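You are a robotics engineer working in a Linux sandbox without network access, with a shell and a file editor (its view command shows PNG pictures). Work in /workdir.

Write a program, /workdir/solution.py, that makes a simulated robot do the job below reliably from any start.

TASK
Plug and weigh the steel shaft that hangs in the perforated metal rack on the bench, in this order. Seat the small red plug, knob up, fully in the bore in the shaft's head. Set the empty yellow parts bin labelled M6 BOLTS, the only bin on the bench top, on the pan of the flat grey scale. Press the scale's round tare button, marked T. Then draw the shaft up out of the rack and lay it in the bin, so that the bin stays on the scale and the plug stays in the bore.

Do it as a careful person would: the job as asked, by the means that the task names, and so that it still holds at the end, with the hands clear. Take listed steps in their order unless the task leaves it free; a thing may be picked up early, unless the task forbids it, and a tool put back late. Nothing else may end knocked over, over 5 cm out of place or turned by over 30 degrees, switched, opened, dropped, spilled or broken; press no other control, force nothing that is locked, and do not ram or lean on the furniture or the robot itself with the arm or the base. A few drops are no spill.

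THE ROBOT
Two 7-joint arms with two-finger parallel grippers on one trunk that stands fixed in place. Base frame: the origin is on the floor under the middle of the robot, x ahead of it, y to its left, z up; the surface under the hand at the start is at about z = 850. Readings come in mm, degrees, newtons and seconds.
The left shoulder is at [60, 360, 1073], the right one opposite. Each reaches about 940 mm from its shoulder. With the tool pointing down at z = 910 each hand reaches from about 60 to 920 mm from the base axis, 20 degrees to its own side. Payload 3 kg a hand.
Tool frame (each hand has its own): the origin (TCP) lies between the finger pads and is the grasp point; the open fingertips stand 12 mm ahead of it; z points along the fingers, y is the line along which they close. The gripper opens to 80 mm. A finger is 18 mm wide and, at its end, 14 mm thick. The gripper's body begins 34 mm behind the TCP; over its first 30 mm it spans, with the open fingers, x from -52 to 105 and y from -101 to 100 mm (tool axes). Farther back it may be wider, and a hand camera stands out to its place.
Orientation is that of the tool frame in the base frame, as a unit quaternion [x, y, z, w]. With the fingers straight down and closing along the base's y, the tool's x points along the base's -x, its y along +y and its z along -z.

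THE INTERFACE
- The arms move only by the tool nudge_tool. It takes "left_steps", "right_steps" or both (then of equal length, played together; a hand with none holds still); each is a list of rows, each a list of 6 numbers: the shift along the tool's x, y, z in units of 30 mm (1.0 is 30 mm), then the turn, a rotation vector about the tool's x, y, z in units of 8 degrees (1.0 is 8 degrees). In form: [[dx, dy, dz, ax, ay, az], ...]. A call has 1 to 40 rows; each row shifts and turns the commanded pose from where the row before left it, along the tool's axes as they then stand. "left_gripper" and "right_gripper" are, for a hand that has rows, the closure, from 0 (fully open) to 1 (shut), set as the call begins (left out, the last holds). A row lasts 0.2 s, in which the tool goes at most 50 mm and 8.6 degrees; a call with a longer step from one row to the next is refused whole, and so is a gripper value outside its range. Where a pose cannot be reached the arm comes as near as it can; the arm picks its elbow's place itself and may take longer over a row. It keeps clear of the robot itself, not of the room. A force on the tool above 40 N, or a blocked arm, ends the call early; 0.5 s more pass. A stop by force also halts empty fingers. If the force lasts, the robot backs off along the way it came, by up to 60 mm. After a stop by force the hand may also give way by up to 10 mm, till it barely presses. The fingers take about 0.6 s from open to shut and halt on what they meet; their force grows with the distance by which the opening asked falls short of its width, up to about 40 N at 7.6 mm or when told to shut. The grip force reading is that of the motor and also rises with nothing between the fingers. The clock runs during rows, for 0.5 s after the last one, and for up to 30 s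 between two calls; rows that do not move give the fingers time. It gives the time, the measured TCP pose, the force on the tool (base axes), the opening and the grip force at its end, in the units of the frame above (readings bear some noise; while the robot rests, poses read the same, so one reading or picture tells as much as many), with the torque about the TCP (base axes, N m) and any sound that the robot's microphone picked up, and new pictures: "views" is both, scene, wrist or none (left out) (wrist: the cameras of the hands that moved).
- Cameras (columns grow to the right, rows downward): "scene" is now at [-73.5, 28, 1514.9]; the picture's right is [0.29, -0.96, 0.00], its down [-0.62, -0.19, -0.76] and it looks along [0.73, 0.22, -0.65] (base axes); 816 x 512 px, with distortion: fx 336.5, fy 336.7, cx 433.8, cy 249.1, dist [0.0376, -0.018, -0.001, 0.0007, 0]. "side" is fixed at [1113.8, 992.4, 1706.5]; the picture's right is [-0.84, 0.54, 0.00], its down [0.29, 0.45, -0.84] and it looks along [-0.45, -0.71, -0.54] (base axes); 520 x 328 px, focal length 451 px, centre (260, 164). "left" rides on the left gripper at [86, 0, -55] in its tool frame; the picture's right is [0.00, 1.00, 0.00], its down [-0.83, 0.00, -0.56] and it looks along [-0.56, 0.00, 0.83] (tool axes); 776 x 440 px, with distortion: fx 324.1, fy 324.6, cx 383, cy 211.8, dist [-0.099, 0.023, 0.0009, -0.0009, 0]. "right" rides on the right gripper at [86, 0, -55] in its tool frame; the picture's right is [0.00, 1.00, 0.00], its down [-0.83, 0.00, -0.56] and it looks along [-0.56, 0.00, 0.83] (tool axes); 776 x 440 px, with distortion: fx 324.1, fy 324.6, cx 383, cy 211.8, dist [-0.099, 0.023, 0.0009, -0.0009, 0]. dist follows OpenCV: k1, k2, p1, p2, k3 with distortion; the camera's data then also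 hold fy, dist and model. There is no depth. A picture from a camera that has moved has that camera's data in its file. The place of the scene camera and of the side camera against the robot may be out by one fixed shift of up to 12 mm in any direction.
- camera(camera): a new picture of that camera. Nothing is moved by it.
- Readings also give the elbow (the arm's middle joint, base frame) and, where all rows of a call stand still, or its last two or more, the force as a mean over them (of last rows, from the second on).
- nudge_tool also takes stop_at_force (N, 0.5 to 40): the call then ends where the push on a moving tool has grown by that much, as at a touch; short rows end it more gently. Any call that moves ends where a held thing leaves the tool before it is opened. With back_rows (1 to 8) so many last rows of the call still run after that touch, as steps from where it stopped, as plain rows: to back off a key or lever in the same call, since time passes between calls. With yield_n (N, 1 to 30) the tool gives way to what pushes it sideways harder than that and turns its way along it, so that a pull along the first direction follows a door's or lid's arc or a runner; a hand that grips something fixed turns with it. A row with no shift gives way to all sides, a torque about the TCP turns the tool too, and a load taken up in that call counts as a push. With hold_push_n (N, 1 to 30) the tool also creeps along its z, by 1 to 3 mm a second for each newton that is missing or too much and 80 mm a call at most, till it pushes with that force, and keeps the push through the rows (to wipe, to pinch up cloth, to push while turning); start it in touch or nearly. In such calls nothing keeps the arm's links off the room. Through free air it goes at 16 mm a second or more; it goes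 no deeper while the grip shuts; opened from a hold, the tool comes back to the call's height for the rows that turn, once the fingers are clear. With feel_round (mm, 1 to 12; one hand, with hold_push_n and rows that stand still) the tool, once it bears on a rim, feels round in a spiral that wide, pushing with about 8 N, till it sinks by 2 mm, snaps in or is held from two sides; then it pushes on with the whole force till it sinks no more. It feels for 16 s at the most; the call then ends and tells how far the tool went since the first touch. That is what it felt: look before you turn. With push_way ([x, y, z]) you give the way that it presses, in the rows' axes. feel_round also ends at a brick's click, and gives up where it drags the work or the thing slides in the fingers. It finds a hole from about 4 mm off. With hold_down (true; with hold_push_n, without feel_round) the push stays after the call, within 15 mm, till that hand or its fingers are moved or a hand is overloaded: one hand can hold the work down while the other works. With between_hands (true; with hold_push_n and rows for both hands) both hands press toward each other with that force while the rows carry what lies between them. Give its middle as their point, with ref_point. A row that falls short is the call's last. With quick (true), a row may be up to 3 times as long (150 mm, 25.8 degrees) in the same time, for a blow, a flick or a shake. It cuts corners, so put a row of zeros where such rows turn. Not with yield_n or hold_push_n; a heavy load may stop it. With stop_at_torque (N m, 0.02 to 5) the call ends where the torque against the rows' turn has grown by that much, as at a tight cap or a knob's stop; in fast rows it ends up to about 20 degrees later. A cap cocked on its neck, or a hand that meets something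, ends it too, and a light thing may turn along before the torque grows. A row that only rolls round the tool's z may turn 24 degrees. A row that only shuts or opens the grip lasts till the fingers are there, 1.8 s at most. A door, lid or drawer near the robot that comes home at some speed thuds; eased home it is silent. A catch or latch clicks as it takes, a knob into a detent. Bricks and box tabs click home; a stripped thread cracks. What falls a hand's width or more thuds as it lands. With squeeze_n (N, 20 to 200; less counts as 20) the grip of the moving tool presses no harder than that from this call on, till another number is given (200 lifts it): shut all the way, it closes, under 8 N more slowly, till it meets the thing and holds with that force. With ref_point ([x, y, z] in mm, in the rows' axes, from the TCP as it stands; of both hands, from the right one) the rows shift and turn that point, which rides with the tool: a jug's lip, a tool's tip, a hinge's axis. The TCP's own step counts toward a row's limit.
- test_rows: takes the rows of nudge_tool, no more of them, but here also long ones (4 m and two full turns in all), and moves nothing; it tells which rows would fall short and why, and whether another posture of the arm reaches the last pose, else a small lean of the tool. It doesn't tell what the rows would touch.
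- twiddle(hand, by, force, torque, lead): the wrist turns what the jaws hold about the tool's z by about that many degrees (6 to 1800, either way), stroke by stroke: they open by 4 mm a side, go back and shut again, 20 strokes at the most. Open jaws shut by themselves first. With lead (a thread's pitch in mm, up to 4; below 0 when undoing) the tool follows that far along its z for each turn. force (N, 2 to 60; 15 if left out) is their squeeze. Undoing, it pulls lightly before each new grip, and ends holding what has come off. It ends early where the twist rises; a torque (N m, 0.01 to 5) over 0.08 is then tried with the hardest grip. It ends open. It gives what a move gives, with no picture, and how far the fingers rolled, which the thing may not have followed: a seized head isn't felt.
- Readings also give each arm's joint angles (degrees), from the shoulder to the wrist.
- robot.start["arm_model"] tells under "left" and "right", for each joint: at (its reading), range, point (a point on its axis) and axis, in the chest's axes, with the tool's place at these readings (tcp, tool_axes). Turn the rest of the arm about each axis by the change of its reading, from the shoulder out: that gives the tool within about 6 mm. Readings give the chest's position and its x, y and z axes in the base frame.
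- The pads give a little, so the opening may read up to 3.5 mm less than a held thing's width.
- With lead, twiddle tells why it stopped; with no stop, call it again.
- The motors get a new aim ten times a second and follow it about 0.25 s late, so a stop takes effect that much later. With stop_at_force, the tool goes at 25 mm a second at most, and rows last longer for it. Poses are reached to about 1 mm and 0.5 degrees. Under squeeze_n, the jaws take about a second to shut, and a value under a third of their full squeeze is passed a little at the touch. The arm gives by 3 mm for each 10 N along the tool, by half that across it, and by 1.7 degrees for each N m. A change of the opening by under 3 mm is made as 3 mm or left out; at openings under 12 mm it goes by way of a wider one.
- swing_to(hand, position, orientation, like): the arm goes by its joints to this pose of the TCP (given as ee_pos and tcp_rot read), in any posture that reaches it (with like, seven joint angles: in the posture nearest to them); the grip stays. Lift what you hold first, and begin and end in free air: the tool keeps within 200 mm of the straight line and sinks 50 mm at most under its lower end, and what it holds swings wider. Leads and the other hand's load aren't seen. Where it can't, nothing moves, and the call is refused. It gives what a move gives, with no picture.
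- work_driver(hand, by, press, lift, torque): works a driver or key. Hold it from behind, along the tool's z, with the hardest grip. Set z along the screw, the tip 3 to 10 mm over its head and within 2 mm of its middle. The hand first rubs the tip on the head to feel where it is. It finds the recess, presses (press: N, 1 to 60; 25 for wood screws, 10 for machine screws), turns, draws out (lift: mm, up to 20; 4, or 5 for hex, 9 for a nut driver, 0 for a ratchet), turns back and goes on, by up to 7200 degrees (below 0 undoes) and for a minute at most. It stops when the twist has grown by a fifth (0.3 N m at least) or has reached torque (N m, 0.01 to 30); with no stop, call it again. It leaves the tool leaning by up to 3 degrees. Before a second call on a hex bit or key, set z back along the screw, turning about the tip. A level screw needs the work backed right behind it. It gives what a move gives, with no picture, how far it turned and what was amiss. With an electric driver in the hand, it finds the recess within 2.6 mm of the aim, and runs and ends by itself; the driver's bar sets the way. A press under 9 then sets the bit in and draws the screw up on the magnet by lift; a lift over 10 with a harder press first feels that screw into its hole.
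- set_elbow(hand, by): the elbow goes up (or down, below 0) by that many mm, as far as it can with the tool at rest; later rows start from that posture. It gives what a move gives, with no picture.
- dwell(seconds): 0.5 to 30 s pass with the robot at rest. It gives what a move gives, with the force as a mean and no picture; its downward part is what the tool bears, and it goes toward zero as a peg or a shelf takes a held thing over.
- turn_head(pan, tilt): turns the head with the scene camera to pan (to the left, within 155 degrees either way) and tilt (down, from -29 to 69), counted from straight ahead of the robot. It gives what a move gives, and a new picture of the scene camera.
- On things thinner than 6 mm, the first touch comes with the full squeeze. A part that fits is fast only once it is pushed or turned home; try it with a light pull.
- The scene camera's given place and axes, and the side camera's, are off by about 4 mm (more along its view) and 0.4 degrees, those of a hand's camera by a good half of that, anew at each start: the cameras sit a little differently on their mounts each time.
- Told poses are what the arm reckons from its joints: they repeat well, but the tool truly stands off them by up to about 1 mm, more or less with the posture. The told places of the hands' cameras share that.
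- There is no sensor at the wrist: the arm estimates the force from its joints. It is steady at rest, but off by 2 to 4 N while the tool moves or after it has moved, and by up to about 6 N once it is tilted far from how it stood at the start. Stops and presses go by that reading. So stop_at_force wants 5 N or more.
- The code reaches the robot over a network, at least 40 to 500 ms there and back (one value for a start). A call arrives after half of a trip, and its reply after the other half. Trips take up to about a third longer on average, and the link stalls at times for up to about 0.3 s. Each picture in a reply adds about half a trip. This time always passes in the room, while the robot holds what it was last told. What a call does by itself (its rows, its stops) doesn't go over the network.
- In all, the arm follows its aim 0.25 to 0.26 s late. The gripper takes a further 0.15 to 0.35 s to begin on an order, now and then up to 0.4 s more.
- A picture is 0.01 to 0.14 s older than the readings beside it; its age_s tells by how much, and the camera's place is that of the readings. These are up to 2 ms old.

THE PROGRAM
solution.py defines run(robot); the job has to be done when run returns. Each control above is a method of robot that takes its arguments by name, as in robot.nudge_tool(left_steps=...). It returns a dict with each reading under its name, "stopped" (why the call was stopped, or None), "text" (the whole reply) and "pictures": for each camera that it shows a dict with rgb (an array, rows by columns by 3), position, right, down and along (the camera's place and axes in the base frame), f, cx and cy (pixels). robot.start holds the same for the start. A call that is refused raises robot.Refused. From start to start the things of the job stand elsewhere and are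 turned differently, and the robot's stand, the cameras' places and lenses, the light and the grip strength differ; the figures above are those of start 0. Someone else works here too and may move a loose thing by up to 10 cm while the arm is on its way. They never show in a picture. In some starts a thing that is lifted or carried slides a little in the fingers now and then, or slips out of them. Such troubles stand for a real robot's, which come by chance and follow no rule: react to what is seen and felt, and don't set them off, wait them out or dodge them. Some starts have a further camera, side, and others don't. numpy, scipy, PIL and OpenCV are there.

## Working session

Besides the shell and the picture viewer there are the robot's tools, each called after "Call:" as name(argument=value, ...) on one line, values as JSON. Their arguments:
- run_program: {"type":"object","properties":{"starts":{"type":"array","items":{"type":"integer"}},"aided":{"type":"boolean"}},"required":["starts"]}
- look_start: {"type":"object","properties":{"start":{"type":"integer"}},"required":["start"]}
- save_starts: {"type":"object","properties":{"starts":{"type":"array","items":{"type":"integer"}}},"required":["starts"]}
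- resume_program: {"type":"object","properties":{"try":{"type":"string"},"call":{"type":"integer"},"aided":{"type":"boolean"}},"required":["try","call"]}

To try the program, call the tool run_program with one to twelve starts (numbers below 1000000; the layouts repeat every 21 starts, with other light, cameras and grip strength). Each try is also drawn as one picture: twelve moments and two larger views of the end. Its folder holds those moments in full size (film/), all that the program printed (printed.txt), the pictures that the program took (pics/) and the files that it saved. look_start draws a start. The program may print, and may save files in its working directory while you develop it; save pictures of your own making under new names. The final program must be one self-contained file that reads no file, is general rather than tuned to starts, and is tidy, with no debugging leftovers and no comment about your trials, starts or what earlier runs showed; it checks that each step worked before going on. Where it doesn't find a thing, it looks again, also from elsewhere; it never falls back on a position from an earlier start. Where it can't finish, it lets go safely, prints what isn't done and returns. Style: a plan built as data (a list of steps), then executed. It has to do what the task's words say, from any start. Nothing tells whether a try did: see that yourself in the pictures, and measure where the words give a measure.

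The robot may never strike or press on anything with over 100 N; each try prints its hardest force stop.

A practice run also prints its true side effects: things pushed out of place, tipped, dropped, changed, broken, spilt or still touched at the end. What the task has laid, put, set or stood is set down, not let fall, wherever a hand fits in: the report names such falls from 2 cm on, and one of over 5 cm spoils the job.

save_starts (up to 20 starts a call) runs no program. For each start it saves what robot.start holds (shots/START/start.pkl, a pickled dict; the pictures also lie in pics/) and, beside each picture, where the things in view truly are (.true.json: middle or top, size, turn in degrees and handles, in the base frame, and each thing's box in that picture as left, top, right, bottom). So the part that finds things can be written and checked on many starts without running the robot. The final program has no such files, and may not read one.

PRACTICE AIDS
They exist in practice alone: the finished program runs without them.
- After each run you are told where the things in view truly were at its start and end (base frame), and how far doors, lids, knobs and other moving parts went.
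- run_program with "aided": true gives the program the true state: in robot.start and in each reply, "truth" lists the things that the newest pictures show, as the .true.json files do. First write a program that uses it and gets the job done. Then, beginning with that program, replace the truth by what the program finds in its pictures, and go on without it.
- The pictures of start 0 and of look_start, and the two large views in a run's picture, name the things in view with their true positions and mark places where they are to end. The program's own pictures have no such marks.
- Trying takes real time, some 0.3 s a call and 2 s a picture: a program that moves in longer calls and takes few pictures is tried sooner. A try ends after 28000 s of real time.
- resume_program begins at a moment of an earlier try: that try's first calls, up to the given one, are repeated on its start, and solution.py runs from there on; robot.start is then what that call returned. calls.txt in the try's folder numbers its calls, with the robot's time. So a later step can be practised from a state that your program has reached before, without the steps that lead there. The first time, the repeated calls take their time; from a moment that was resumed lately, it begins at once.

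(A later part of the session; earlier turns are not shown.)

Call:
run_program(starts=[1001,0,2,3,5,6,8,10])

```text
start 1001: the program ran to its end; ended at 191 s after 105 calls; force stops 0; side effects: none; picture: runs/037_start1001/film.png
truly, at the start (base frame, mm): red bore plug middle [575.0, -367.0, 867.0], turned 157.0 degrees; shaft bore at A4 top [750.0, 82.0, 999.0], turned -90.0 degrees; yellow parts bin middle [523.0, 196.0, 893.0], turned 55.0 degrees; kitchen scale pan top [573.0, -130.0, 868.0], turned -90.0 degrees; kitchen scale tare button middle [469.0, -185.0, 869.0], slid to -0.0 (shut 0.0, open 2.0); steel shaft middle [750.0, 82.0, 948.0], turned -16.0 degrees; kitchen scale middle [555.0, -130.0, 859.0], turned -90.0 degrees
truly, at the end (base frame, mm): red bore plug middle [581.0, -225.0, 899.0], turned 179.0 degrees; shaft bore at A4 top [580.0, -185.0, 895.0], turned -178.0 degrees; yellow parts bin middle [578.0, -124.0, 911.0], turned 2.0 degrees; kitchen scale pan top [573.0, -130.0, 868.0], turned -90.0 degrees; kitchen scale tare button middle [469.0, -185.0, 869.0], slid to -0.0 (shut 0.0, open 2.0); steel shaft middle [578.0, -134.0, 890.0], turned -152.0 degrees
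truly, parts that move: kitchen scale tare button slides from 0 (shut) to 2 (open) mm: -0 at the start, -0 to 1.5 on the way, -0 at the end; clamp wedge bolt slides from 0 (shut) to 72 (open) mm: 0 at the start, 0 to 0 on the way, 0 at the end; right bench drawer slides from 0 (shut) to 340 (open) mm: 0 at the start, 0 to 0 on the way, 0 at the end; left bench drawer slides from 0 (shut) to 340 (open) mm: 0 at the start, 0 to 0 on the way, 0 at the end
Done.

start 0: the program ran to its end; ended at 410 s after 211 calls; force stops 0; side effects: none; picture: runs/037_start0/film.png
truly, at the start (base frame, mm): red bore plug middle [637.0, -281.0, 867.0], turned -26.0 degrees; shaft bore at A4 top [800.0, 182.0, 999.0], turned -90.0 degrees; yellow parts bin middle [603.0, 329.0, 893.0], turned 172.0 degrees; kitchen scale pan top [623.0, -30.0, 868.0], turned -90.0 degrees; kitchen scale tare button middle [519.0, -85.0, 869.0], slid to -0.0 (shut 0.0, open 2.0); steel shaft middle [800.0, 182.0, 948.0], turned -16.0 degrees; kitchen scale middle [605.0, -30.0, 859.0], turned -90.0 degrees
truly, at the end (base frame, mm): red bore plug middle [794.0, 183.0, 1050.0], turned -13.0 degrees; shaft bore at A4 top [800.0, 182.0, 999.0], turned -90.0 degrees; yellow parts bin middle [603.0, 329.0, 893.0], turned 172.0 degrees; kitchen scale pan top [623.0, -30.0, 868.0], turned -90.0 degrees; kitchen scale tare button middle [519.0, -85.0, 869.0], slid to -0.0 (shut 0.0, open 2.0); steel shaft middle [800.0, 182.0, 948.0], turned -16.0 degrees
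truly, parts that move: kitchen scale tare button slides from 0 (shut) to 2 (open) mm: -0 at the start, -0 to -0 on the way, -0 at the end; clamp wedge bolt slides from 0 (shut) to 72 (open) mm: 0 at the start, 0 to 0 on the way, 0 at the end; right bench drawer slides from 0 (shut) to 340 (open) mm: 0 at the start, 0 to 0 on the way, 0 at the end
seat the plug in the shaft's bore: hook: dropped at [ 2.6 -2.   8.5]
seat the plug in the shaft's bore: the plug is not where it was
seat the plug in the shaft's bore: the plug is not where it was
seat the plug in the shaft's bore: the plug is not where it was
seat the plug in the shaft's bore: the plug is not where it was
seat the plug in the shaft's bore: the plug is not where it was
seat the plug in the shaft's bore: the plug is not where it was
seat the plug in the shaft's bore: the plug is not where it was
seat the plug in the shaft's bore: the plug is not where it was
seat the plug in the shaft's bore: the plug is not where it was
seat the plug in the shaft's bore: the plug is not where it was
seat the plug in the shaft's bore: the plug is not where it was
seat the plug in the shaft's bore: the plug is not where it was
seat the plug in the shaft's bore: the plug is not where it was
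Not done: seat the plug in the shaft's bore; set the bin on the scale; press the tare button; lay the shaft in the bin

start 2: the program ran to its end; ended at 240 s after 134 calls; force stops 0; side effects: none; picture: runs/037_start2/film.png
truly, at the start (base frame, mm): red bore plug middle [495.0, -231.0, 867.0], turned 2.0 degrees; shaft bore at A4 top [650.0, 232.0, 999.0], turned -90.0 degrees; yellow parts bin middle [455.0, 274.0, 893.0], turned -3.0 degrees; kitchen scale pan top [473.0, 20.0, 868.0], turned -90.0 degrees; kitchen scale tare button middle [369.0, -35.0, 869.0], slid to -0.0 (shut 0.0, open 2.0); steel shaft middle [650.0, 232.0, 948.0], turned -16.0 degrees; kitchen scale middle [455.0, 20.0, 859.0], turned -90.0 degrees
truly, at the end (base frame, mm): red bore plug middle [575.0, 380.0, 867.0], turned -65.0 degrees; shaft bore at A4 top [650.0, 232.0, 999.0], turned -90.0 degrees; yellow parts bin middle [454.0, 274.0, 893.0], turned -3.0 degrees; kitchen scale pan top [473.0, 20.0, 868.0], turned -90.0 degrees; kitchen scale tare button middle [369.0, -35.0, 869.0], slid to -0.0 (shut 0.0, open 2.0); steel shaft middle [650.0, 232.0, 948.0], turned -16.0 degrees
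truly, parts that move: kitchen scale tare button slides from 0 (shut) to 2 (open) mm: -0 at the start, -0 to -0 on the way, -0 at the end; clamp wedge bolt slides from 0 (shut) to 72 (open) mm: 0 at the start, 0 to 0 on the way, 0 at the end; right bench drawer slides from 0 (shut) to 340 (open) mm: 0 at the start, 0 to 0 on the way, 0 at the end; leak tester start button slides from 0 (shut) to 4 (open) mm: -0 at the start, -0 to -0 on the way, -0 at the end; leak tester power switch turns from 0 (shut) to 90 (open) degrees: 0 at the start, 0 to 0 on the way, 0 at the end; left bench drawer slides from 0 (shut) to 340 (open) mm: 0 at the start, 0 to 0 on the way, 0 at the end
seat the plug in the shaft's bore: hook: dropped at [-3.3 -1.3  8.6]
seat the plug in the shaft's bore: the plug is not in the hand
seat the plug in the shaft's bore: no arm can take the plug
seat the plug in the shaft's bore: no arm can take the plug
seat the plug in the shaft's bore: no arm can take the plug
seat the plug in the shaft's bore: no arm can take the plug
seat the plug in the shaft's bore: no arm can take the plug
seat the plug in the shaft's bore: no arm can take the plug
seat the plug in the shaft's bore: no arm can take the plug
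seat the plug in the shaft's bore: no arm can take the plug
seat the plug in the shaft's bore: no arm can take the plug
seat the plug in the shaft's bore: no arm can take the plug
seat the plug in the shaft's bore: no arm can take the plug
seat the plug in the shaft's bore: no arm can take the plug
Not done: seat the plug in the shaft's bore; set the bin on the scale; press the tare button; lay the shaft in the bin

start 3: the program ran to its end; ended at 318 s after 153 calls; force stops 0; side effects: none; picture: runs/037_start3/film.png
truly, at the start (base frame, mm): red bore plug middle [509.0, -323.0, 867.0], turned -33.0 degrees; shaft bore at A4 top [700.0, 282.0, 999.0], turned -90.0 degrees; yellow parts bin middle [522.0, 392.0, 893.0], turned 25.0 degrees; kitchen scale pan top [523.0, 70.0, 868.0], turned -90.0 degrees; kitchen scale tare button middle [419.0, 15.0, 869.0], slid to -0.0 (shut 0.0, open 2.0); steel shaft middle [700.0, 282.0, 948.0], turned -16.0 degrees
truly, at the end (base frame, mm): red bore plug middle [528.0, -24.0, 900.0], turned -175.0 degrees; shaft bore at A4 top [528.0, 17.0, 895.0], turned 179.0 degrees; yellow parts bin middle [534.0, 71.0, 911.0], turned 0.0 degrees; kitchen scale pan top [523.0, 70.0, 868.0], turned -90.0 degrees; kitchen scale tare button middle [419.0, 15.0, 869.0], slid to -0.0 (shut 0.0, open 2.0); steel shaft middle [527.0, 67.0, 889.0], turned -170.0 degrees
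truly, parts that move: kitchen scale tare button slides from 0 (shut) to 2 (open) mm: -0 at the start, -0 to 1.6 on the way, -0 at the end; clamp wedge bolt slides from 0 (shut) to 72 (open) mm: 0 at the start, 0 to 0 on the way, 0 at the end; right bench drawer slides from 0 (shut) to 340 (open) mm: 0 at the start, 0 to 0 on the way, 0 at the end; left bench drawer slides from 0 (shut) to 340 (open) mm: 0 at the start, 0 to 0 on the way, 0 at the end
seat the plug in the shaft's bore: hook: dropped at [-3.9  0.5  8.5]
Done.

start 5: the program ran to its end; ended at 343 s after 223 calls; force stops 0; side effects: none; picture: runs/037_start5/film.png
truly, at the start (base frame, mm): red bore plug middle [418.0, -255.0, 867.0], turned -40.0 degrees; shaft bore at A4 top [600.0, 82.0, 999.0], turned -90.0 degrees; yellow parts bin middle [418.0, 252.0, 893.0], turned -150.0 degrees; kitchen scale pan top [423.0, -130.0, 868.0], turned -90.0 degrees; kitchen scale tare button middle [319.0, -185.0, 869.0], slid to -0.0 (shut 0.0, open 2.0); steel shaft middle [600.0, 82.0, 948.0], turned -16.0 degrees; clamp wedge bolt middle [770.0, 440.0, 1138.0], slid to 0.0 (shut 0.0, open 72.0); red sealing clamp middle [841.0, 550.0, 1232.0], turned to 100.0 degrees (shut 0.0, open 100.0); kitchen scale middle [405.0, -130.0, 859.0], turned -90.0 degrees
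truly, at the end (base frame, mm): red bore plug middle [594.0, 84.0, 1050.0], turned -55.0 degrees; shaft bore at A4 top [600.0, 82.0, 999.0], turned -90.0 degrees; yellow parts bin middle [418.0, 252.0, 893.0], turned -150.0 degrees; kitchen scale pan top [423.0, -130.0, 868.0], turned -90.0 degrees; kitchen scale tare button middle [319.0, -185.0, 869.0], slid to -0.0 (shut 0.0, open 2.0); steel shaft middle [600.0, 82.0, 948.0], turned -16.0 degrees
truly, parts that move: kitchen scale tare button slides from 0 (shut) to 2 (open) mm: -0 at the start, -0 to -0 on the way, -0 at the end; clamp wedge bolt slides from 0 (shut) to 72 (open) mm: 0 at the start, 0 to 0 on the way, 0 at the end; red sealing clamp turns from 0 (shut) to 100 (open) degrees: 100 at the start, 100 to 100 on the way, 100 at the end; right bench drawer slides from 0 (shut) to 340 (open) mm: 0 at the start, 0 to 0 on the way, 0 at the end
seat the plug in the shaft's bore: hook: dropped at [3.3 1.7 1. ]
seat the plug in the shaft's bore: the plug is not where it was
seat the plug in the shaft's bore: the plug is not where it was
seat the plug in the shaft's bore: the plug is not where it was
seat the plug in the shaft's bore: the plug is not where it was
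seat the plug in the shaft's bore: the plug is not where it was
seat the plug in the shaft's bore: the plug is not where it was
seat the plug in the shaft's bore: the plug is not where it was
seat the plug in the shaft's bore: the plug is not where it was
seat the plug in the shaft's bore: the plug is not where it was
seat the plug in the shaft's bore: the plug is not where it was
seat the plug in the shaft's bore: the plug is not where it was
seat the plug in the shaft's bore: the plug is not where it was
seat the plug in the shaft's bore: the plug is not where it was
Not done: seat the plug in the shaft's bore; set the bin on the scale; press the tare button; lay the shaft in the bin

start 6: the program ran to its end; ended at 334 s after 215 calls; force stops 0; side effects: none; picture: runs/037_start6/film.png
truly, at the start (base frame, mm): red bore plug middle [561.0, -355.0, 867.0], turned -44.0 degrees; shaft bore at A4 top [800.0, 182.0, 999.0], turned -90.0 degrees; yellow parts bin middle [575.0, 433.0, 893.0], turned 103.0 degrees; kitchen scale pan top [623.0, -30.0, 868.0], turned -90.0 degrees; kitchen scale tare button middle [519.0, -85.0, 869.0], slid to -0.0 (shut 0.0, open 2.0); steel shaft middle [800.0, 182.0, 948.0], turned -16.0 degrees; kitchen scale middle [605.0, -30.0, 859.0], turned -90.0 degrees; clamp wedge bolt middle [970.0, 540.0, 1138.0], slid to 0.0 (shut 0.0, open 72.0)
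truly, at the end (base frame, mm): red bore plug middle [795.0, 180.0, 1050.0], turned -31.0 degrees; shaft bore at A4 top [800.0, 182.0, 999.0], turned -90.0 degrees; yellow parts bin middle [575.0, 433.0, 893.0], turned 103.0 degrees; kitchen scale pan top [623.0, -30.0, 868.0], turned -90.0 degrees; kitchen scale tare button middle [519.0, -85.0, 869.0], slid to -0.0 (shut 0.0, open 2.0); steel shaft middle [800.0, 182.0, 948.0], turned -16.0 degrees
truly, parts that move: kitchen scale tare button slides from 0 (shut) to 2 (open) mm: -0 at the start, -0 to -0 on the way, -0 at the end; clamp wedge bolt slides from 0 (shut) to 72 (open) mm: 0 at the start, 0 to 0 on the way, 0 at the end; right bench drawer slides from 0 (shut) to 340 (open) mm: 0 at the start, 0 to 0 on the way, 0 at the end
seat the plug in the shaft's bore: hook: dropped at [ 2.6 -0.3  2.5]
seat the plug in the shaft's bore: the plug is not where it was
seat the plug in the shaft's bore: the plug is not where it was
seat the plug in the shaft's bore: the plug is not where it was
seat the plug in the shaft's bore: the plug is not where it was
seat the plug in the shaft's bore: the plug is not where it was
seat the plug in the shaft's bore: the plug is not where it was
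seat the plug in the shaft's bore: the plug is not where it was
seat the plug in the shaft's bore: the plug is not where it was
seat the plug in the shaft's bore: the plug is not where it was
seat the plug in the shaft's bore: the plug is not where it was
seat the plug in the shaft's bore: the plug is not where it was
seat the plug in the shaft's bore: the plug is not where it was
seat the plug in the shaft's bore: the plug is not where it was
Not done: seat the plug in the shaft's bore; set the bin on the scale; press the tare button; lay the shaft in the bin

start 8: the program ran to its end; ended at 281 s after 167 calls; force stops 0; side effects: none; picture: runs/037_start8/film.png
truly, at the start (base frame, mm): red bore plug middle [506.0, -214.0, 867.0], turned -104.0 degrees; shaft bore at A4 top [800.0, 282.0, 999.0], turned -90.0 degrees; yellow parts bin middle [609.0, 309.0, 893.0], turned -152.0 degrees; kitchen scale pan top [623.0, 70.0, 868.0], turned -90.0 degrees; kitchen scale tare button middle [519.0, 15.0, 869.0], slid to -0.0 (shut 0.0, open 2.0); steel shaft middle [800.0, 282.0, 948.0], turned -16.0 degrees; kitchen scale middle [605.0, 70.0, 859.0], turned -90.0 degrees
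truly, at the end (base frame, mm): red bore plug middle [629.0, 166.0, 899.0], turned -113.0 degrees; shaft bore at A4 top [630.0, 126.0, 895.0], turned -2.0 degrees; yellow parts bin middle [637.0, 72.0, 911.0], turned -179.0 degrees; kitchen scale pan top [623.0, 70.0, 868.0], turned -90.0 degrees; kitchen scale tare button middle [519.0, 15.0, 869.0], slid to -0.0 (shut 0.0, open 2.0); steel shaft middle [630.0, 75.0, 889.0], turned 10.0 degrees
truly, parts that move: kitchen scale tare button slides from 0 (shut) to 2 (open) mm: -0 at the start, -0 to 1.7 on the way, -0 at the end; clamp wedge bolt slides from 0 (shut) to 72 (open) mm: 0 at the start, 0 to 0 on the way, 0 at the end; right bench drawer slides from 0 (shut) to 340 (open) mm: 0 at the start, 0 to 0 on the way, 0 at the end
seat the plug in the shaft's bore: hook: dropped at [-1.8 -3.1  1.1]
seat the plug in the shaft's bore: the plug is not where it was
seat the plug in the shaft's bore: the plug is not where it was
seat the plug in the shaft's bore: the plug is not in the hand
Done.

start 10: the program ran to its end; ended at 335 s after 188 calls; force stops 0; side effects: none; picture: runs/037_start10/film.png
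truly, at the start (base frame, mm): red bore plug middle [445.0, -156.0, 867.0], turned -141.0 degrees; shaft bore at A4 top [750.0, 232.0, 999.0], turned -90.0 degrees; yellow parts bin middle [572.0, 330.0, 893.0], turned 180.0 degrees; kitchen scale pan top [573.0, 20.0, 868.0], turned -90.0 degrees; kitchen scale tare button middle [469.0, -35.0, 869.0], slid to -0.0 (shut 0.0, open 2.0); steel shaft middle [750.0, 232.0, 948.0], turned -16.0 degrees; kitchen scale middle [555.0, 20.0, 859.0], turned -90.0 degrees
truly, at the end (base frame, mm): red bore plug middle [752.0, 237.0, 1050.0], turned -152.0 degrees; shaft bore at A4 top [750.0, 231.0, 999.0], turned -90.0 degrees; yellow parts bin middle [572.0, 330.0, 893.0], turned 180.0 degrees; kitchen scale pan top [573.0, 20.0, 868.0], turned -90.0 degrees; kitchen scale tare button middle [469.0, -35.0, 869.0], slid to -0.0 (shut 0.0, open 2.0); steel shaft middle [750.0, 231.0, 948.0], turned -16.0 degrees
truly, parts that move: kitchen scale tare button slides from 0 (shut) to 2 (open) mm: -0 at the start, -0 to -0 on the way, -0 at the end; clamp wedge bolt slides from 0 (shut) to 72 (open) mm: 0 at the start, 0 to 0 on the way, 0 at the end; right bench drawer slides from 0 (shut) to 340 (open) mm: 0 at the start, 0 to 0 on the way, 0 at the end
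seat the plug in the shaft's bore: hook: dropped at [-1.  -3.8 -2.2]
seat the plug in the shaft's bore: the plug is not where it was
seat the plug in the shaft's bore: the plug is not where it was
seat the plug in the shaft's bore: the plug is not where it was
seat the plug in the shaft's bore: the plug is not where it was
seat the plug in the shaft's bore: the plug is not in the hand
seat the plug in the shaft's bore: the plug is not where it was
seat the plug in the shaft's bore: the plug is not where it was
seat the plug in the shaft's bore: the plug is not where it was
seat the plug in the shaft's bore: the plug is not where it was
seat the plug in the shaft's bore: the plug is not where it was
seat the plug in the shaft's bore: the plug is not held right
seat the plug in the shaft's bore: the plug is not where it was
seat the plug in the shaft's bore: the plug is not where it was
Not done: seat the plug in the shaft's bore; set the bin on the scale; press the tare button; lay the shaft in the bin
```

```bash
cd /workdir && ls && wc -l src/*.py && cat mk.sh && cat dev/drop.py
```

```text
__pycache__
bst.py
cam.py
dev
diag.py
dv.py
ed.py
exp1.py
exp_base.py
ist.py
kin.py
last.sh
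lay.py
lg.sh
mc.py
mc2.py
mk.sh
mont.py
pic.sh
pics
red.py
runs
shots
slips.py
sm.sh
solution.py
src
src_bak1
src_bak2
start0
summ.py
t1.py
t10.py
t11.py
t12.py
t13.py
t2.py
t3.py
t4.py
t5.py
t6.py
t7.py
t8.py
t9.py
tk.py
tp.py
tp2.py
tv.py
v
why.py
  163 src/1_head.py
  332 src/2_vision.py
  304 src/3_motion.py
  697 src/4_job.py
 1496 total
cd /workdir; cat src/[1-4]*.py > solution.py; [ "$1" = clean ] || cat dev/logger.py >> solution.py; python3 -m py_compile solution.py && wc solution.py

# ---- test hook: let the plug go once just above the bore
_carry = Job.carry
_dropped = []
def _drop(self, hand, way, gaps, name, **o):
    if name == "plug" and o.get("swing") == 4 and not _dropped and length(self.bore.at[:2] - [750, 82]) > 25:
        _dropped.append(1)
        rng = np.random.default_rng(int(self.bore.at[0] * 1000) % 9973)
        off = np.r_[rng.uniform(-4, 4, 2), rng.uniform(-3, 12)]
        _carry(self, hand, [way[-1].shifted(off)], gaps, name, **o)
        self.body.grip(hand, 30); self.body.grip(hand, 30); self.holding = None
        raise Setback(f"hook: dropped at {off}")
    _carry(self, hand, way, gaps, name, **o)
Job.carry = _drop
_sp = Job.plug_is_seated
def _stop(self):
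    ok = _sp(self)
    if ok and _dropped: PLAN[3:] = []
    return ok
Job.plug_is_seated = _stop
```

```bash
cd /workdir && cat src/1_head.py src/2_vision.py
```

```text
"""Plug a steel shaft, tare a bin on the scale and lay the shaft in that bin.

All lengths are in mm and all angles in degrees, in the robot's base frame.
"""
import itertools
import math
from collections import namedtuple
from contextlib import suppress
from functools import partial

import cv2
import numpy as np
from scipy import ndimage
from scipy.optimize import least_squares
from scipy.spatial.transform import Rotation

# ---------------------------------------------------------------- dimensions

BENCH = 850.0                   # height of the bench top
STRIP = 275.0                   # depth of the free bench in front of the rack

RACK_TOP = BENCH + 140
RACK_HALF = np.array([180.0, 260.0])
RACK_HOLES = np.array([[83.3 * (i - 1.5), 80.0 * (j - 2.5), 0.0]
                       for i in range(4) for j in range(6)])
HOLE_RADIUS = 22.0

HEAD_TOP = RACK_TOP + 48        # top of the hanging shaft
HEAD_RADIUS = 22.0
BORE_RADIUS = 14.0
SHAFT_LENGTH = 180.0
TIP_RADIUS = 8.5

# Sections of the plug from its foot up: (from, to, radius).
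STEM, FLANGE, KNOB = (0, 16.5, 13), (16.5, 19.5, 17), (19.5, 34, 6.2)
PLUG_WAIST = 18.0               # the middle of the flange
ON_STEM, ON_KNOB = 76.0, 126.5  # how far a plug leans when it lies on its side

BIN_LONG, BIN_WIDE, BIN_HIGH = 243.0, 150.0, 87.0
LIP_HIGH, LIP_LONG, WALL = 57.0, 52.0, 3.0

PAN_TOP = BENCH + 18
SCALE_HALF = np.array([110.0, 85.0])
DISPLAY_HALF = np.array([12.0, 30.0])
# In the scale's frame: origin in the middle of the pan, x away from the display.
SCALE_MIDDLE = np.array([-18.0, 0.0, 0.0])
DISPLAY_AT = np.array([-104.0, 0.0, 0.0])
BUTTON_AT = np.array([-104.0, -55.0, 3.0])
BIN_AT = np.array([10.0, 0.0, 0.0])             # leaves the hand room at the button

CAMERA_AT = np.array([86.0, 0.0, -55.0])        # in the tool frame
CAMERA_ALONG = np.array([-0.56, 0.0, 0.83])
OPENING = 80.0
SIDE = {"left": 1, "right": -1}

# ------------------------------------------------------------------ geometry

X, Y, Z = np.eye(3)


class Pose(namedtuple("Pose", "at axes")):
    """A position and a rotation matrix."""

    def place(self, local):
        return self.at + np.asarray(local, float) @ self.axes.T

    def local(self, points):
        return (np.asarray(points, float) - self.at) @ self.axes

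    def shifted(self, by):
        return Pose(self.at + by, self.axes)

    def then(self, inner):
        """The pose of something that stands at `inner` in this frame."""
        return Pose(self.place(inner.at), self.axes @ inner.axes)

    def inverse(self):
        return Pose(-self.at @ self.axes, self.axes.T)

    @property
    def yaw(self):
        return wrap(heading(self.axes[:, 1]) - 90)

    @property
    def lean(self):
        return math.degrees(math.acos(np.clip(self.axes[2, 2], -1, 1)))


def turn(axis, angle):
    return cv2.Rodrigues(np.asarray(axis, float) * math.radians(angle))[0]


def turn_between(first, second):
    """Rotation vector, in degrees and in the first frame, that leads to the second."""
    return Rotation.from_matrix(first.T @ second).as_rotvec(degrees=True)


def heading(vector):
    return math.degrees(math.atan2(vector[1], vector[0]))


def wrap(angle):
    return (angle + 180) % 360 - 180


def length(vector):
    return float(np.linalg.norm(vector))


def apart(first, second):
    """How far two poses are from each other, with each degree counted as a millimetre."""
    return length(first.at - second.at) + length(turn_between(first.axes, second.axes))


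def close_to(pose, goal, limits):
    """Whether a level pose is off from a goal by less than the limits: along the goal's x, its y, and in yaw."""
    return (abs(np.r_[goal.local(pose.at)[:2], wrap(pose.yaw - goal.yaw)]) < limits).all()


def level(x, y, z, yaw=0.0):
    return Pose(np.array([x, y, z], float), turn(Z, yaw))


def pointing(azimuth, tilt, spin=0):
    """Tool axes with the fingers leaning from straight down toward an azimuth.

    With spin 0 the camera is on the low side of the hand, with 180 on top."""
    return turn(Z, azimuth) @ turn(Y, 180 - tilt) @ turn(Z, spin)


def looking_at(point, axes, distance):
    """The tool pose at which the hand's camera has a point in the middle of its view."""
    return Pose(point - axes @ (CAMERA_AT + CAMERA_ALONG * distance), axes)


def between(first, second, step, swing):
    """Evenly spaced poses after the first one, up to the second."""
    spin = turn_between(first.axes, second.axes)
    count = max(1, math.ceil(length(second.at - first.at) / step), math.ceil(length(spin) / swing))
    return [Pose(first.at + (second.at - first.at) * k / count, first.axes @ turn(spin, k / count))
            for k in range(1, count + 1)]


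def along(way, step, swing):
    """The poses of a way, with others put in so that no step is too long."""
    return way[:1] + [pose for first, second in zip(way, way[1:])
                      for pose in between(first, second, step, swing)]


def round_solid(low, high, radius):
    angles = np.linspace(0, 2 * math.pi, 32, endpoint=False)
    ring = np.c_[np.cos(angles), np.sin(angles), np.zeros(32)]
    return np.r_[ring * radius + Z * low, ring * radius + Z * high]


PLUG_SOLIDS = [round_solid(*section) for section in (FLANGE, KNOB, STEM)]
SHUT_FINGERS = [np.array(list(itertools.product((-9, 9), (5.5 * side, 20 * side), (-10, 12)))) for side in (-1, 1)]
# The bin's frame: origin in the middle of its underside, x toward the low lip.
BIN_SOLID = np.array([[x, side * BIN_WIDE / 2, z] for side in (-1, 1) for x, z in (
    (-BIN_LONG / 2, 0), (-BIN_LONG / 2, BIN_HIGH), (BIN_LONG / 2 - LIP_LONG, BIN_HIGH),
    (BIN_LONG / 2, LIP_HIGH), (BIN_LONG / 2, 0))])


# -------------------------------------------------------------------- vision

Blob = namedtuple("Blob", "middle area rim")
Fit = namedtuple("Fit", "pose share")


class Picture:
    """A white-balanced picture with the camera that took it."""

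    def __init__(self, data):
        rgb = np.asarray(data["rgb"], np.float32)
        sample = rgb[::4, ::4].reshape(-1, 3) + 1
        bright = sample.max(1)
        grey = sample[(sample.min(1) > 0.7 * bright) & (bright > 50) & (bright < 240)]
        cast = np.median(grey / grey[:, 1:2], axis=0) if len(grey) > 200 else np.ones(3)
        self.rgb = (rgb / cast).astype(np.float32)
        self.size = np.array(rgb.shape[1::-1])
        u, _, vt = np.linalg.svd(np.array([data["right"], data["down"], data["along"]], float).T)
        self.pose = Pose(np.array(data["position"], float), u @ vt)
        self.f = data["f"]
        self.lens = np.array([[self.f, 0, data["cx"]], [0, data.get("fy", self.f), data["cy"]], [0, 0, 1]])
        self.dist = np.array(data.get("dist", np.zeros(5)), float)
        self.field = length(self.flat([[0, 0]])) * 1.15

    def flat(self, pixels):
        """Pixels as points on the undistorted image plane at unit distance."""
        pixels = np.asarray(pixels, float).reshape(-1, 1, 2)
        return cv2.undistortPointsIter(pixels, self.lens, self.dist, None, None, (3, 30, 1e-9))[:, 0]

    def project(self, points):
        local = self.pose.local(points)
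        return local[..., :2] / np.maximum(local[..., 2:], 1.0)

    def pixels(self, points):
        x, y = np.moveaxis(self.project(points), -1, 0)
        k1, k2, p1, p2, k3 = self.dist
        square = x * x + y * y
        stretch = 1 + square * (k1 + square * (k2 + square * k3))
        bent = np.stack([x * stretch + 2 * p1 * x * y + p2 * (square + 2 * x * x),
                         y * stretch + 2 * p2 * x * y + p1 * (square + 2 * y * y)], -1)
        return np.where(square[..., None] < self.field ** 2, bent * np.diag(self.lens)[:2] + self.lens[:2, 2], -99)

    def shows(self, points):
        pixels = self.pixels(points)
        return ((pixels > 3) & (pixels < self.size - 4)).all(-1)

    def on_level(self, pixels, z):
        """Where the rays through these pixels meet a level plane."""
        flat = self.flat(pixels)
        rays = np.c_[flat, np.ones(len(flat))] @ self.pose.axes.T
        return self.pose.at + rays * ((z - self.pose.at[2]) / np.minimum(rays[:, 2:], -1e-3))

    def grain(self, point):
        """The width of a pixel at a point."""
        return max(self.pose.local(point)[2], 1.0) / self.f

    def from_above(self, frame, half, cell):
        """The plane of a frame as a map: its colours, and the point of each cell."""
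        x, y = np.meshgrid(*(np.arange(-round(h / cell), round(h / cell) + 1) * cell for h in half), indexing="ij")
        points = frame.place(np.stack([x, y, 0 * x], -1))
        blur = 0.5 * cell / self.grain(frame.at)
        source = cv2.GaussianBlur(self.rgb, (0, 0), blur) if blur > 0.6 else self.rgb
        columns, rows = cv2.split(self.pixels(points).astype(np.float32))
        return cv2.remap(source, columns, rows, cv2.INTER_LINEAR, borderMode=cv2.BORDER_REPLICATE), points

    def blobs(self, mask, least):
        """The patches of a mask, largest first, each with its rim away from the picture's border."""
        found = []
        fine = cv2.resize(mask.astype(np.uint8), None, fx=2, fy=2, interpolation=cv2.INTER_NEAREST)
        for contour in cv2.findContours(fine, cv2.RETR_EXTERNAL, cv2.CHAIN_APPROX_NONE)[0]:
            moments = cv2.moments(contour)
            if moments["m00"] >= 4 * least:
                rim = contour[::max(1, len(contour) // 240), 0] / 2 - 0.25
                middle = np.array([moments["m10"], moments["m01"]]) / moments["m00"] / 2 - 0.25
                found.append(Blob(middle, moments["m00"] / 4, rim[((rim > 1) & (rim < self.size - 2)).all(1)]))
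        return sorted((blob for blob in found if len(blob.rim) > 7), key=lambda blob: -blob.area)

    def red_blobs(self):
        r, g, b = cv2.split(cv2.GaussianBlur(self.rgb, (0, 0), 0.6))
        excess = (r - g - 6) * (g - b < 0.17 * r)       # holds up in glare
        ratio = excess / (r + g + 1)                    # holds up in shade
        count, patches = cv2.connectedComponents(np.uint8(ratio > 0.12))
        usual_excess, usual_ratio = (np.asarray(ndimage.median(measure, patches, range(count)))[patches]
                                     for measure in (excess, ratio))
        return self.blobs((usual_ratio > 0.2) & ((excess > 0.55 * usual_excess) | (ratio > 0.55 * usual_ratio)), 15)

    def yellow_blobs(self):
        r, g, b = cv2.split(cv2.GaussianBlur(self.rgb, (0, 0), 0.6))
        mask = (g - b > 0.3 * (g + b) + 6) & (g > 0.55 * r) & (g < 1.05 * r)
        return self.blobs(cv2.morphologyEx(mask.astype(np.uint8), cv2.MORPH_OPEN, np.ones((3, 3))), 400)

    def outside(self, flat, solids):
        """How many pixels each image point lies outside the outline of some convex solids."""
        distances = []
        for solid in solids:
            corners = self.project(solid)
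            hull = corners[cv2.convexHull(corners.astype(np.float32), returnPoints=False)[:, 0]]
            edges = np.roll(hull, -1, 0) - hull
            normals = edges[:, ::-1] * [1, -1] / (np.linalg.norm(edges, axis=1, keepdims=True) + 1e-12)
            distances.append((flat @ normals.T - (hull * normals).sum(1)).max(1))
        return np.min(distances, 0) * self.f

    def fit(self, rim, solids, posed, guess, doubt):
        """Move solids till their outline follows a rim, of which a part may be an occluder's edge.

        `posed` makes a pose of the unknowns, which start at `guess` and may be off by `doubt`."""
        flat, doubt = self.flat(rim), np.asarray(doubt, float)

        def errors(change):
            pose = posed(*(guess + change * doubt))
            return self.outside(flat, [pose.place(solid) for solid in solids])

        def costs(change, slack):
            off = errors(change)
            soft = np.where(off > 0, 2 * slack, slack)
            return np.r_[np.sign(off) * soft * np.sqrt(np.log1p((off / soft) ** 2)), 2 * change]

        change = np.zeros(len(doubt))
        for slack in (10.0, 3.0, 1.0):
            change = least_squares(costs, change, args=(slack,), method="lm", max_nfev=120, xtol=1e-3, ftol=1e-3).x
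        return Fit(posed(*(guess + change * doubt)), float(np.mean(np.exp(-(errors(change) / 2) ** 2))))


def best_pose(fits, least):
    best = max(fits, key=lambda fit: fit.share, default=None)
    return best.pose if best and best.share > least else None


def offsets(reach, cell):
    """The place of each cell of a square map against its middle one."""
    count = round(reach / cell)
    return np.stack(np.mgrid[-count:count + 1, -count:count + 1], -1) * cell


def contrast(channel, inside, outside, noise):
    """For each cell of a map, how far a patch there stands out from its surround, against the scatter in both."""
    means, scatter = [], noise ** 2
    for patch in (inside, outside):
        weights = np.float32(patch / patch.sum())
        mean, square = (cv2.filter2D(np.float32(channel ** power), -1, weights) for power in (1, 2))
        means.append(mean)
        scatter = scatter + np.maximum(square - mean ** 2, 0)
    return np.maximum(means[0] - means[1], 0) / np.sqrt(scatter)


def ring_edges(image, radius):
    """For each cell of a map, how well the edges around it follow a circle (radius in cells)."""
    shade = np.log(image.mean(2) + 20)
    slope = cv2.Sobel(shade, cv2.CV_32F, 1, 0) + 1j * cv2.Sobel(shade, cv2.CV_32F, 0, 1)
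    edges = slope ** 2 / (abs(slope) ** 2 + 0.06)
    y, x = np.mgrid[-math.ceil(radius) - 2:math.ceil(radius) + 3, -math.ceil(radius) - 2:math.ceil(radius) + 3]
    weight = np.exp(-(np.hypot(x, y) - radius) ** 2 / 1.5)
    ring = weight * np.exp(2j * np.arctan2(y, x)) / weight.sum()
    return (cv2.filter2D(np.float32(edges.real), -1, np.float32(ring.real))
            + cv2.filter2D(np.float32(edges.imag), -1, np.float32(ring.imag)))


def darker_than_round(image, inner, outer):
    """For each cell of a map, how much darker a disc is there than the ring round it, on every side."""
    shade = np.log(image.mean(2) + 20)
    y, x = np.mgrid[-math.ceil(outer):math.ceil(outer) + 1, -math.ceil(outer):math.ceil(outer) + 1]
    radius = np.hypot(x, y)
    ring = (radius > (inner + outer) / 2) & (radius <= outer)
    patches = [radius <= inner] + [ring & (side > radius / 2) for side in (x, -x, y, -y)]
    disc, *sides = (cv2.filter2D(shade, -1, np.float32(patch / patch.sum())) for patch in patches)
    return np.min(sides, 0) - disc


def find_rack(picture):
    """The rack's top plate, by its lattice of round holes; x leads away from the robot."""
    cell = 3.0
    image, points = picture.from_above(level(800, 0, RACK_TOP), (600, 900), cell)
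    rings = cv2.GaussianBlur(ring_edges(image, HOLE_RADIUS / cell) * picture.shows(points), (0, 0), 0.8)
    rings = np.float32(np.minimum(rings, 0.3))
    fits = []
    for yaw in range(-45, 46):
        holes = np.round((RACK_HOLES @ turn(Z, yaw).T)[:, :2] / cell).astype(int)
        score = sum(np.roll(rings, -hole, (0, 1)) for hole in holes) / len(holes)
        fits.append(Fit(level(*points.reshape(-1, 3)[score.argmax()], yaw), score.max()))
    rack = best_pose(fits, 0.2)
    return rack if rack and picture.shows(rack.place(RACK_HOLES * [1.7, 1.4, 0])).all() else None


def likely_heads(picture, rack):
    """The places above the rack's holes, those first that look most like a bore in a bright head."""
    cell = 2.0
    image, points = picture.from_above(rack.shifted(Z * (HEAD_TOP - RACK_TOP)), RACK_HALF, cell)
    rings = ring_edges(image, BORE_RADIUS / cell) + ring_edges(image, HEAD_RADIUS / cell)
    score = darker_than_round(image, 10 / cell, HEAD_RADIUS / cell) * np.maximum(rings, 0.02)
    places = rack.place(RACK_HOLES + Z * (HEAD_TOP - RACK_TOP))
    return sorted(places, key=lambda place: -score[np.linalg.norm(points - place, axis=-1) < 10].max())


def find_bore(picture, near, within):
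    """The middle of the dark bore in the shaft's bright head, from a close view."""
    image, points = picture.from_above(level(*near[:2], HEAD_TOP - 1), (within + 25, within + 25), 1.0)
    shade, radius = image.mean(2), np.linalg.norm(offsets(20, 1.0), axis=-1)
    score = contrast(-np.log(shade + 20), abs(radius - 11) < 1.5, abs(radius - 17) < 2, 0.15)
    score *= picture.shows(points) & (np.linalg.norm(points - near, axis=-1) < within)
    cell = np.array(np.unravel_index(score.argmax(), score.shape))
    rays, radii = round_solid(0, 0, 1)[:32, :2], np.arange(10, 18, 0.1)
    profiles = ndimage.map_coordinates(shade, np.moveaxis(cell + rays[:, None] * radii[:, None], -1, 0))
    rim = rays * radii[np.gradient(profiles, axis=1).argmax(1), None]
    circle = least_squares(lambda c: np.linalg.norm(rim - c[:2], axis=1) - c[2], [0, 0, BORE_RADIUS],
                           loss="cauchy", f_scale=0.4)
    if score.max() < 1.8 or abs(circle.x[2] - BORE_RADIUS) > 1.5 or np.median(abs(circle.fun)) > 0.65:
        return None
    return level(*(points[tuple(cell)][:2] + circle.x[:2]), HEAD_TOP)


def find_scale(picture, area, half, least):
    """The scale, by its pale green display and the dark button beside it, in a part of the bench."""
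    cell = float(np.clip(0.7 * picture.grain(area.at), 1.0, 2.0))
    image, points = picture.from_above(level(*area.at[:2], PAN_TOP + 1, area.yaw), half, cell)
    r, g, b = cv2.split(cv2.GaussianBlur(image, (0, 0), 1 / cell))
    greenness = (g - np.maximum(r, b)) / (g + 10)
    grid = offsets(45, cell)
    radius = np.linalg.norm(grid, axis=-1)
    dark = contrast(-np.log(g + 20), abs(radius - 6.5) < 2, abs(radius - 14) < 2.5, 0.05) * picture.shows(points)
    best, display, button = least, None, None
    for yaw in range(-60, 61, 4):
        depth = (DISPLAY_HALF - abs(grid @ turn(Z, yaw)[:2, :2])).min(-1)
        panel = contrast(greenness, depth > 1, abs(depth + 4.5) < 2.5, 0.01)
        offset = turn(Z, yaw) @ (BUTTON_AT - DISPLAY_AT)
        score = panel * np.roll(dark, -np.round(offset[:2] / cell).astype(int), (0, 1))
        if score.max() > best:
            best, spot = score.max(), points.reshape(-1, 3)[score.argmax()]
            display, button = (points.reshape(-1, 3)[(sign * (np.linalg.norm(points - near, axis=-1) < 7)).argmax()]
                               for sign, near in ((panel, spot), (dark, spot + area.axes @ offset)))
    if display is None:
        return None
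    axes = turn(Z, heading(display - button) - 90)
    return Pose(np.r_[(button - axes @ BUTTON_AT)[:2], PAN_TOP], axes)


def text_width(picture, scale):
    """How wide the writing on the scale's display is; None if the display is out of sight."""
    image, points = picture.from_above(Pose(scale.place(DISPLAY_AT), scale.axes), DISPLAY_HALF - 3, 0.5)
    shade = cv2.GaussianBlur(image.mean(2), (0, 0), 1.0)
    inked = np.flatnonzero((shade < 0.68 * np.percentile(shade, 70)).sum(0) > 3)
    return (inked[-1] - inked[0]) * 0.5 if len(inked) and picture.shows(points).all() else None


def convex_part(rim):
    """A rim without the bays that things in front cut into it."""
    hull = cv2.convexHull(np.float32(rim))
    return rim[[cv2.pointPolygonTest(hull, point.tolist(), True) < 2.5 for point in rim]]


def find_bin(picture, floor, known=None):
    """The bin standing anywhere in the picture; `floor` gives the height of what lies under a point.

    Where both ends could be the lip, it is taken to point the way it was known to."""
    fits = []
    for blob in picture.yellow_blobs()[:3]:
        middle, rim = picture.on_level(blob.middle, BENCH + BIN_HIGH / 2)[0], convex_part(blob.rim)
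        if 0.5 < blob.area * picture.grain(middle) ** 2 / (BIN_LONG * BIN_WIDE) < 2.5:
            fits += [picture.fit(rim, [BIN_SOLID], level, [*middle[:2], floor(middle), yaw], [60, 60, 1, 60])
                     for yaw in range(0, 360, 45)]
    if known:
        fits = [Fit(pose, share + 0.03 * pose.axes[:, 0] @ known.axes[:, 0]) for pose, share in fits]
    pose = best_pose(fits, 0.65)
    return pose and level(*pose.at[:2], floor(pose.at), pose.yaw)


def refit_bin(picture, known):
    """The bin near where it was, from a view that may show only a part of it."""
    pose = best_pose([picture.fit(convex_part(blob.rim), [BIN_SOLID], level, [*known.at, known.yaw], [10, 10, 1, 5])
                      for blob in picture.yellow_blobs()[:1]], 0.4)
    return pose and level(*pose.at[:2], known.at[2], pose.yaw)


def resting_plug(x, y, z, yaw, lean):
    """A plug on a surface, with the middle of its flange over x, y and its knob leaning toward yaw."""
    axes = turn(Z, yaw) @ turn(Y, lean)
    lowest = min((solid @ axes[2]).min() for solid in PLUG_SOLIDS)
    return Pose(np.r_[[x, y] - PLUG_WAIST * axes[:2, 2], z - lowest], axes)


def red_blobs_near(picture, point, within, areas=(300, 1700)):
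    """The red patches of about the plug's size that are seen in line with a point, nearest first."""
    grain = picture.grain(point)
    found = [(length(picture.flat(blob.middle)[0] - picture.project(point)) * picture.f * grain, blob)
             for blob in picture.red_blobs() if areas[0] < blob.area * grain ** 2 < areas[1]]
    return [blob for distance, blob in sorted(found, key=lambda pair: pair[0]) if distance < within]


def find_loose_plug(picture, near, within, floor):
    """The plug, standing or lying, from a close view; `floor` gives the height of what lies under a point."""
    for blob in red_blobs_near(picture, near + 17 * Z, within):
        z = floor(picture.on_level(blob.middle, near[2] + 17)[0])
        x, y, _ = picture.on_level(blob.middle, z + 17)[0]
        standing = picture.fit(blob.rim, PLUG_SOLIDS, level, [x, y, z, 0], [10, 10, 2, 1])
        lying = (picture.fit(blob.rim, PLUG_SOLIDS, partial(resting_plug, lean=lean), [x, y, z, yaw], [10, 10, 2, 60])
                 for lean in (ON_STEM, ON_KNOB) for yaw in range(0, 360, 60))
        pose = standing.pose if standing.share > 0.85 else best_pose([standing, *lying], 0.55)
        rested = pose and resting_plug(*pose.place(PLUG_WAIST * Z)[:2], z, pose.yaw, pose.lean)
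        if rested and abs(rested.at[2] - pose.at[2]) < 25:
            return rested
    return None


def find_seated_plug(picture, bore):
    """The plug with its stem out of sight in the hanging shaft."""
    seat = bore - STEM[1] * Z
    pose = best_pose([picture.fit(blob.rim, PLUG_SOLIDS[:2], level, [*seat, 0], [5, 5, 2, 1])
                      for blob in red_blobs_near(picture, bore, 25)], 0.6)
    return level(*pose.at[:2], seat[2]) if pose and abs(pose.at[2] - seat[2]) < 11 else None


def shows_laid_plug(picture, bin_pose):
    """Whether, seen from above, just the knob and the edge of the flange show near the bin's lip."""
    for blob in picture.red_blobs():
        point = picture.on_level(blob.middle, bin_pose.at[2] + WALL + HEAD_RADIUS)[0]
        x, y, _ = bin_pose.local(point)
        if 70 < x < BIN_LONG / 2 and abs(y) < BIN_WIDE / 2 and 60 < blob.area * picture.grain(point) ** 2 < 450:
            return True
    return False


def find_held_plug(picture, tool, hold):
    """The plug between the fingers, where `hold` is the tool's pose in its frame as it was gripped."""
    def posed(x, y, z, pitch):
        return tool.then(Pose(np.zeros(3), turn(Y, pitch))).then(hold.inverse()).shifted([x, y, z])

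    fingers = [tool.place(finger) for finger in SHUT_FINGERS]
    rims = [blob.rim[picture.outside(picture.flat(blob.rim), fingers) > 6]
            for blob in red_blobs_near(picture, posed(0, 0, 0, 0).place(Z * PLUG_WAIST), 25)]
    return best_pose([picture.fit(rim, PLUG_SOLIDS, posed, np.zeros(4), [4, 4, 0.5, 1.5])
                      for rim in rims if len(rim) > 20], 0.4)
```

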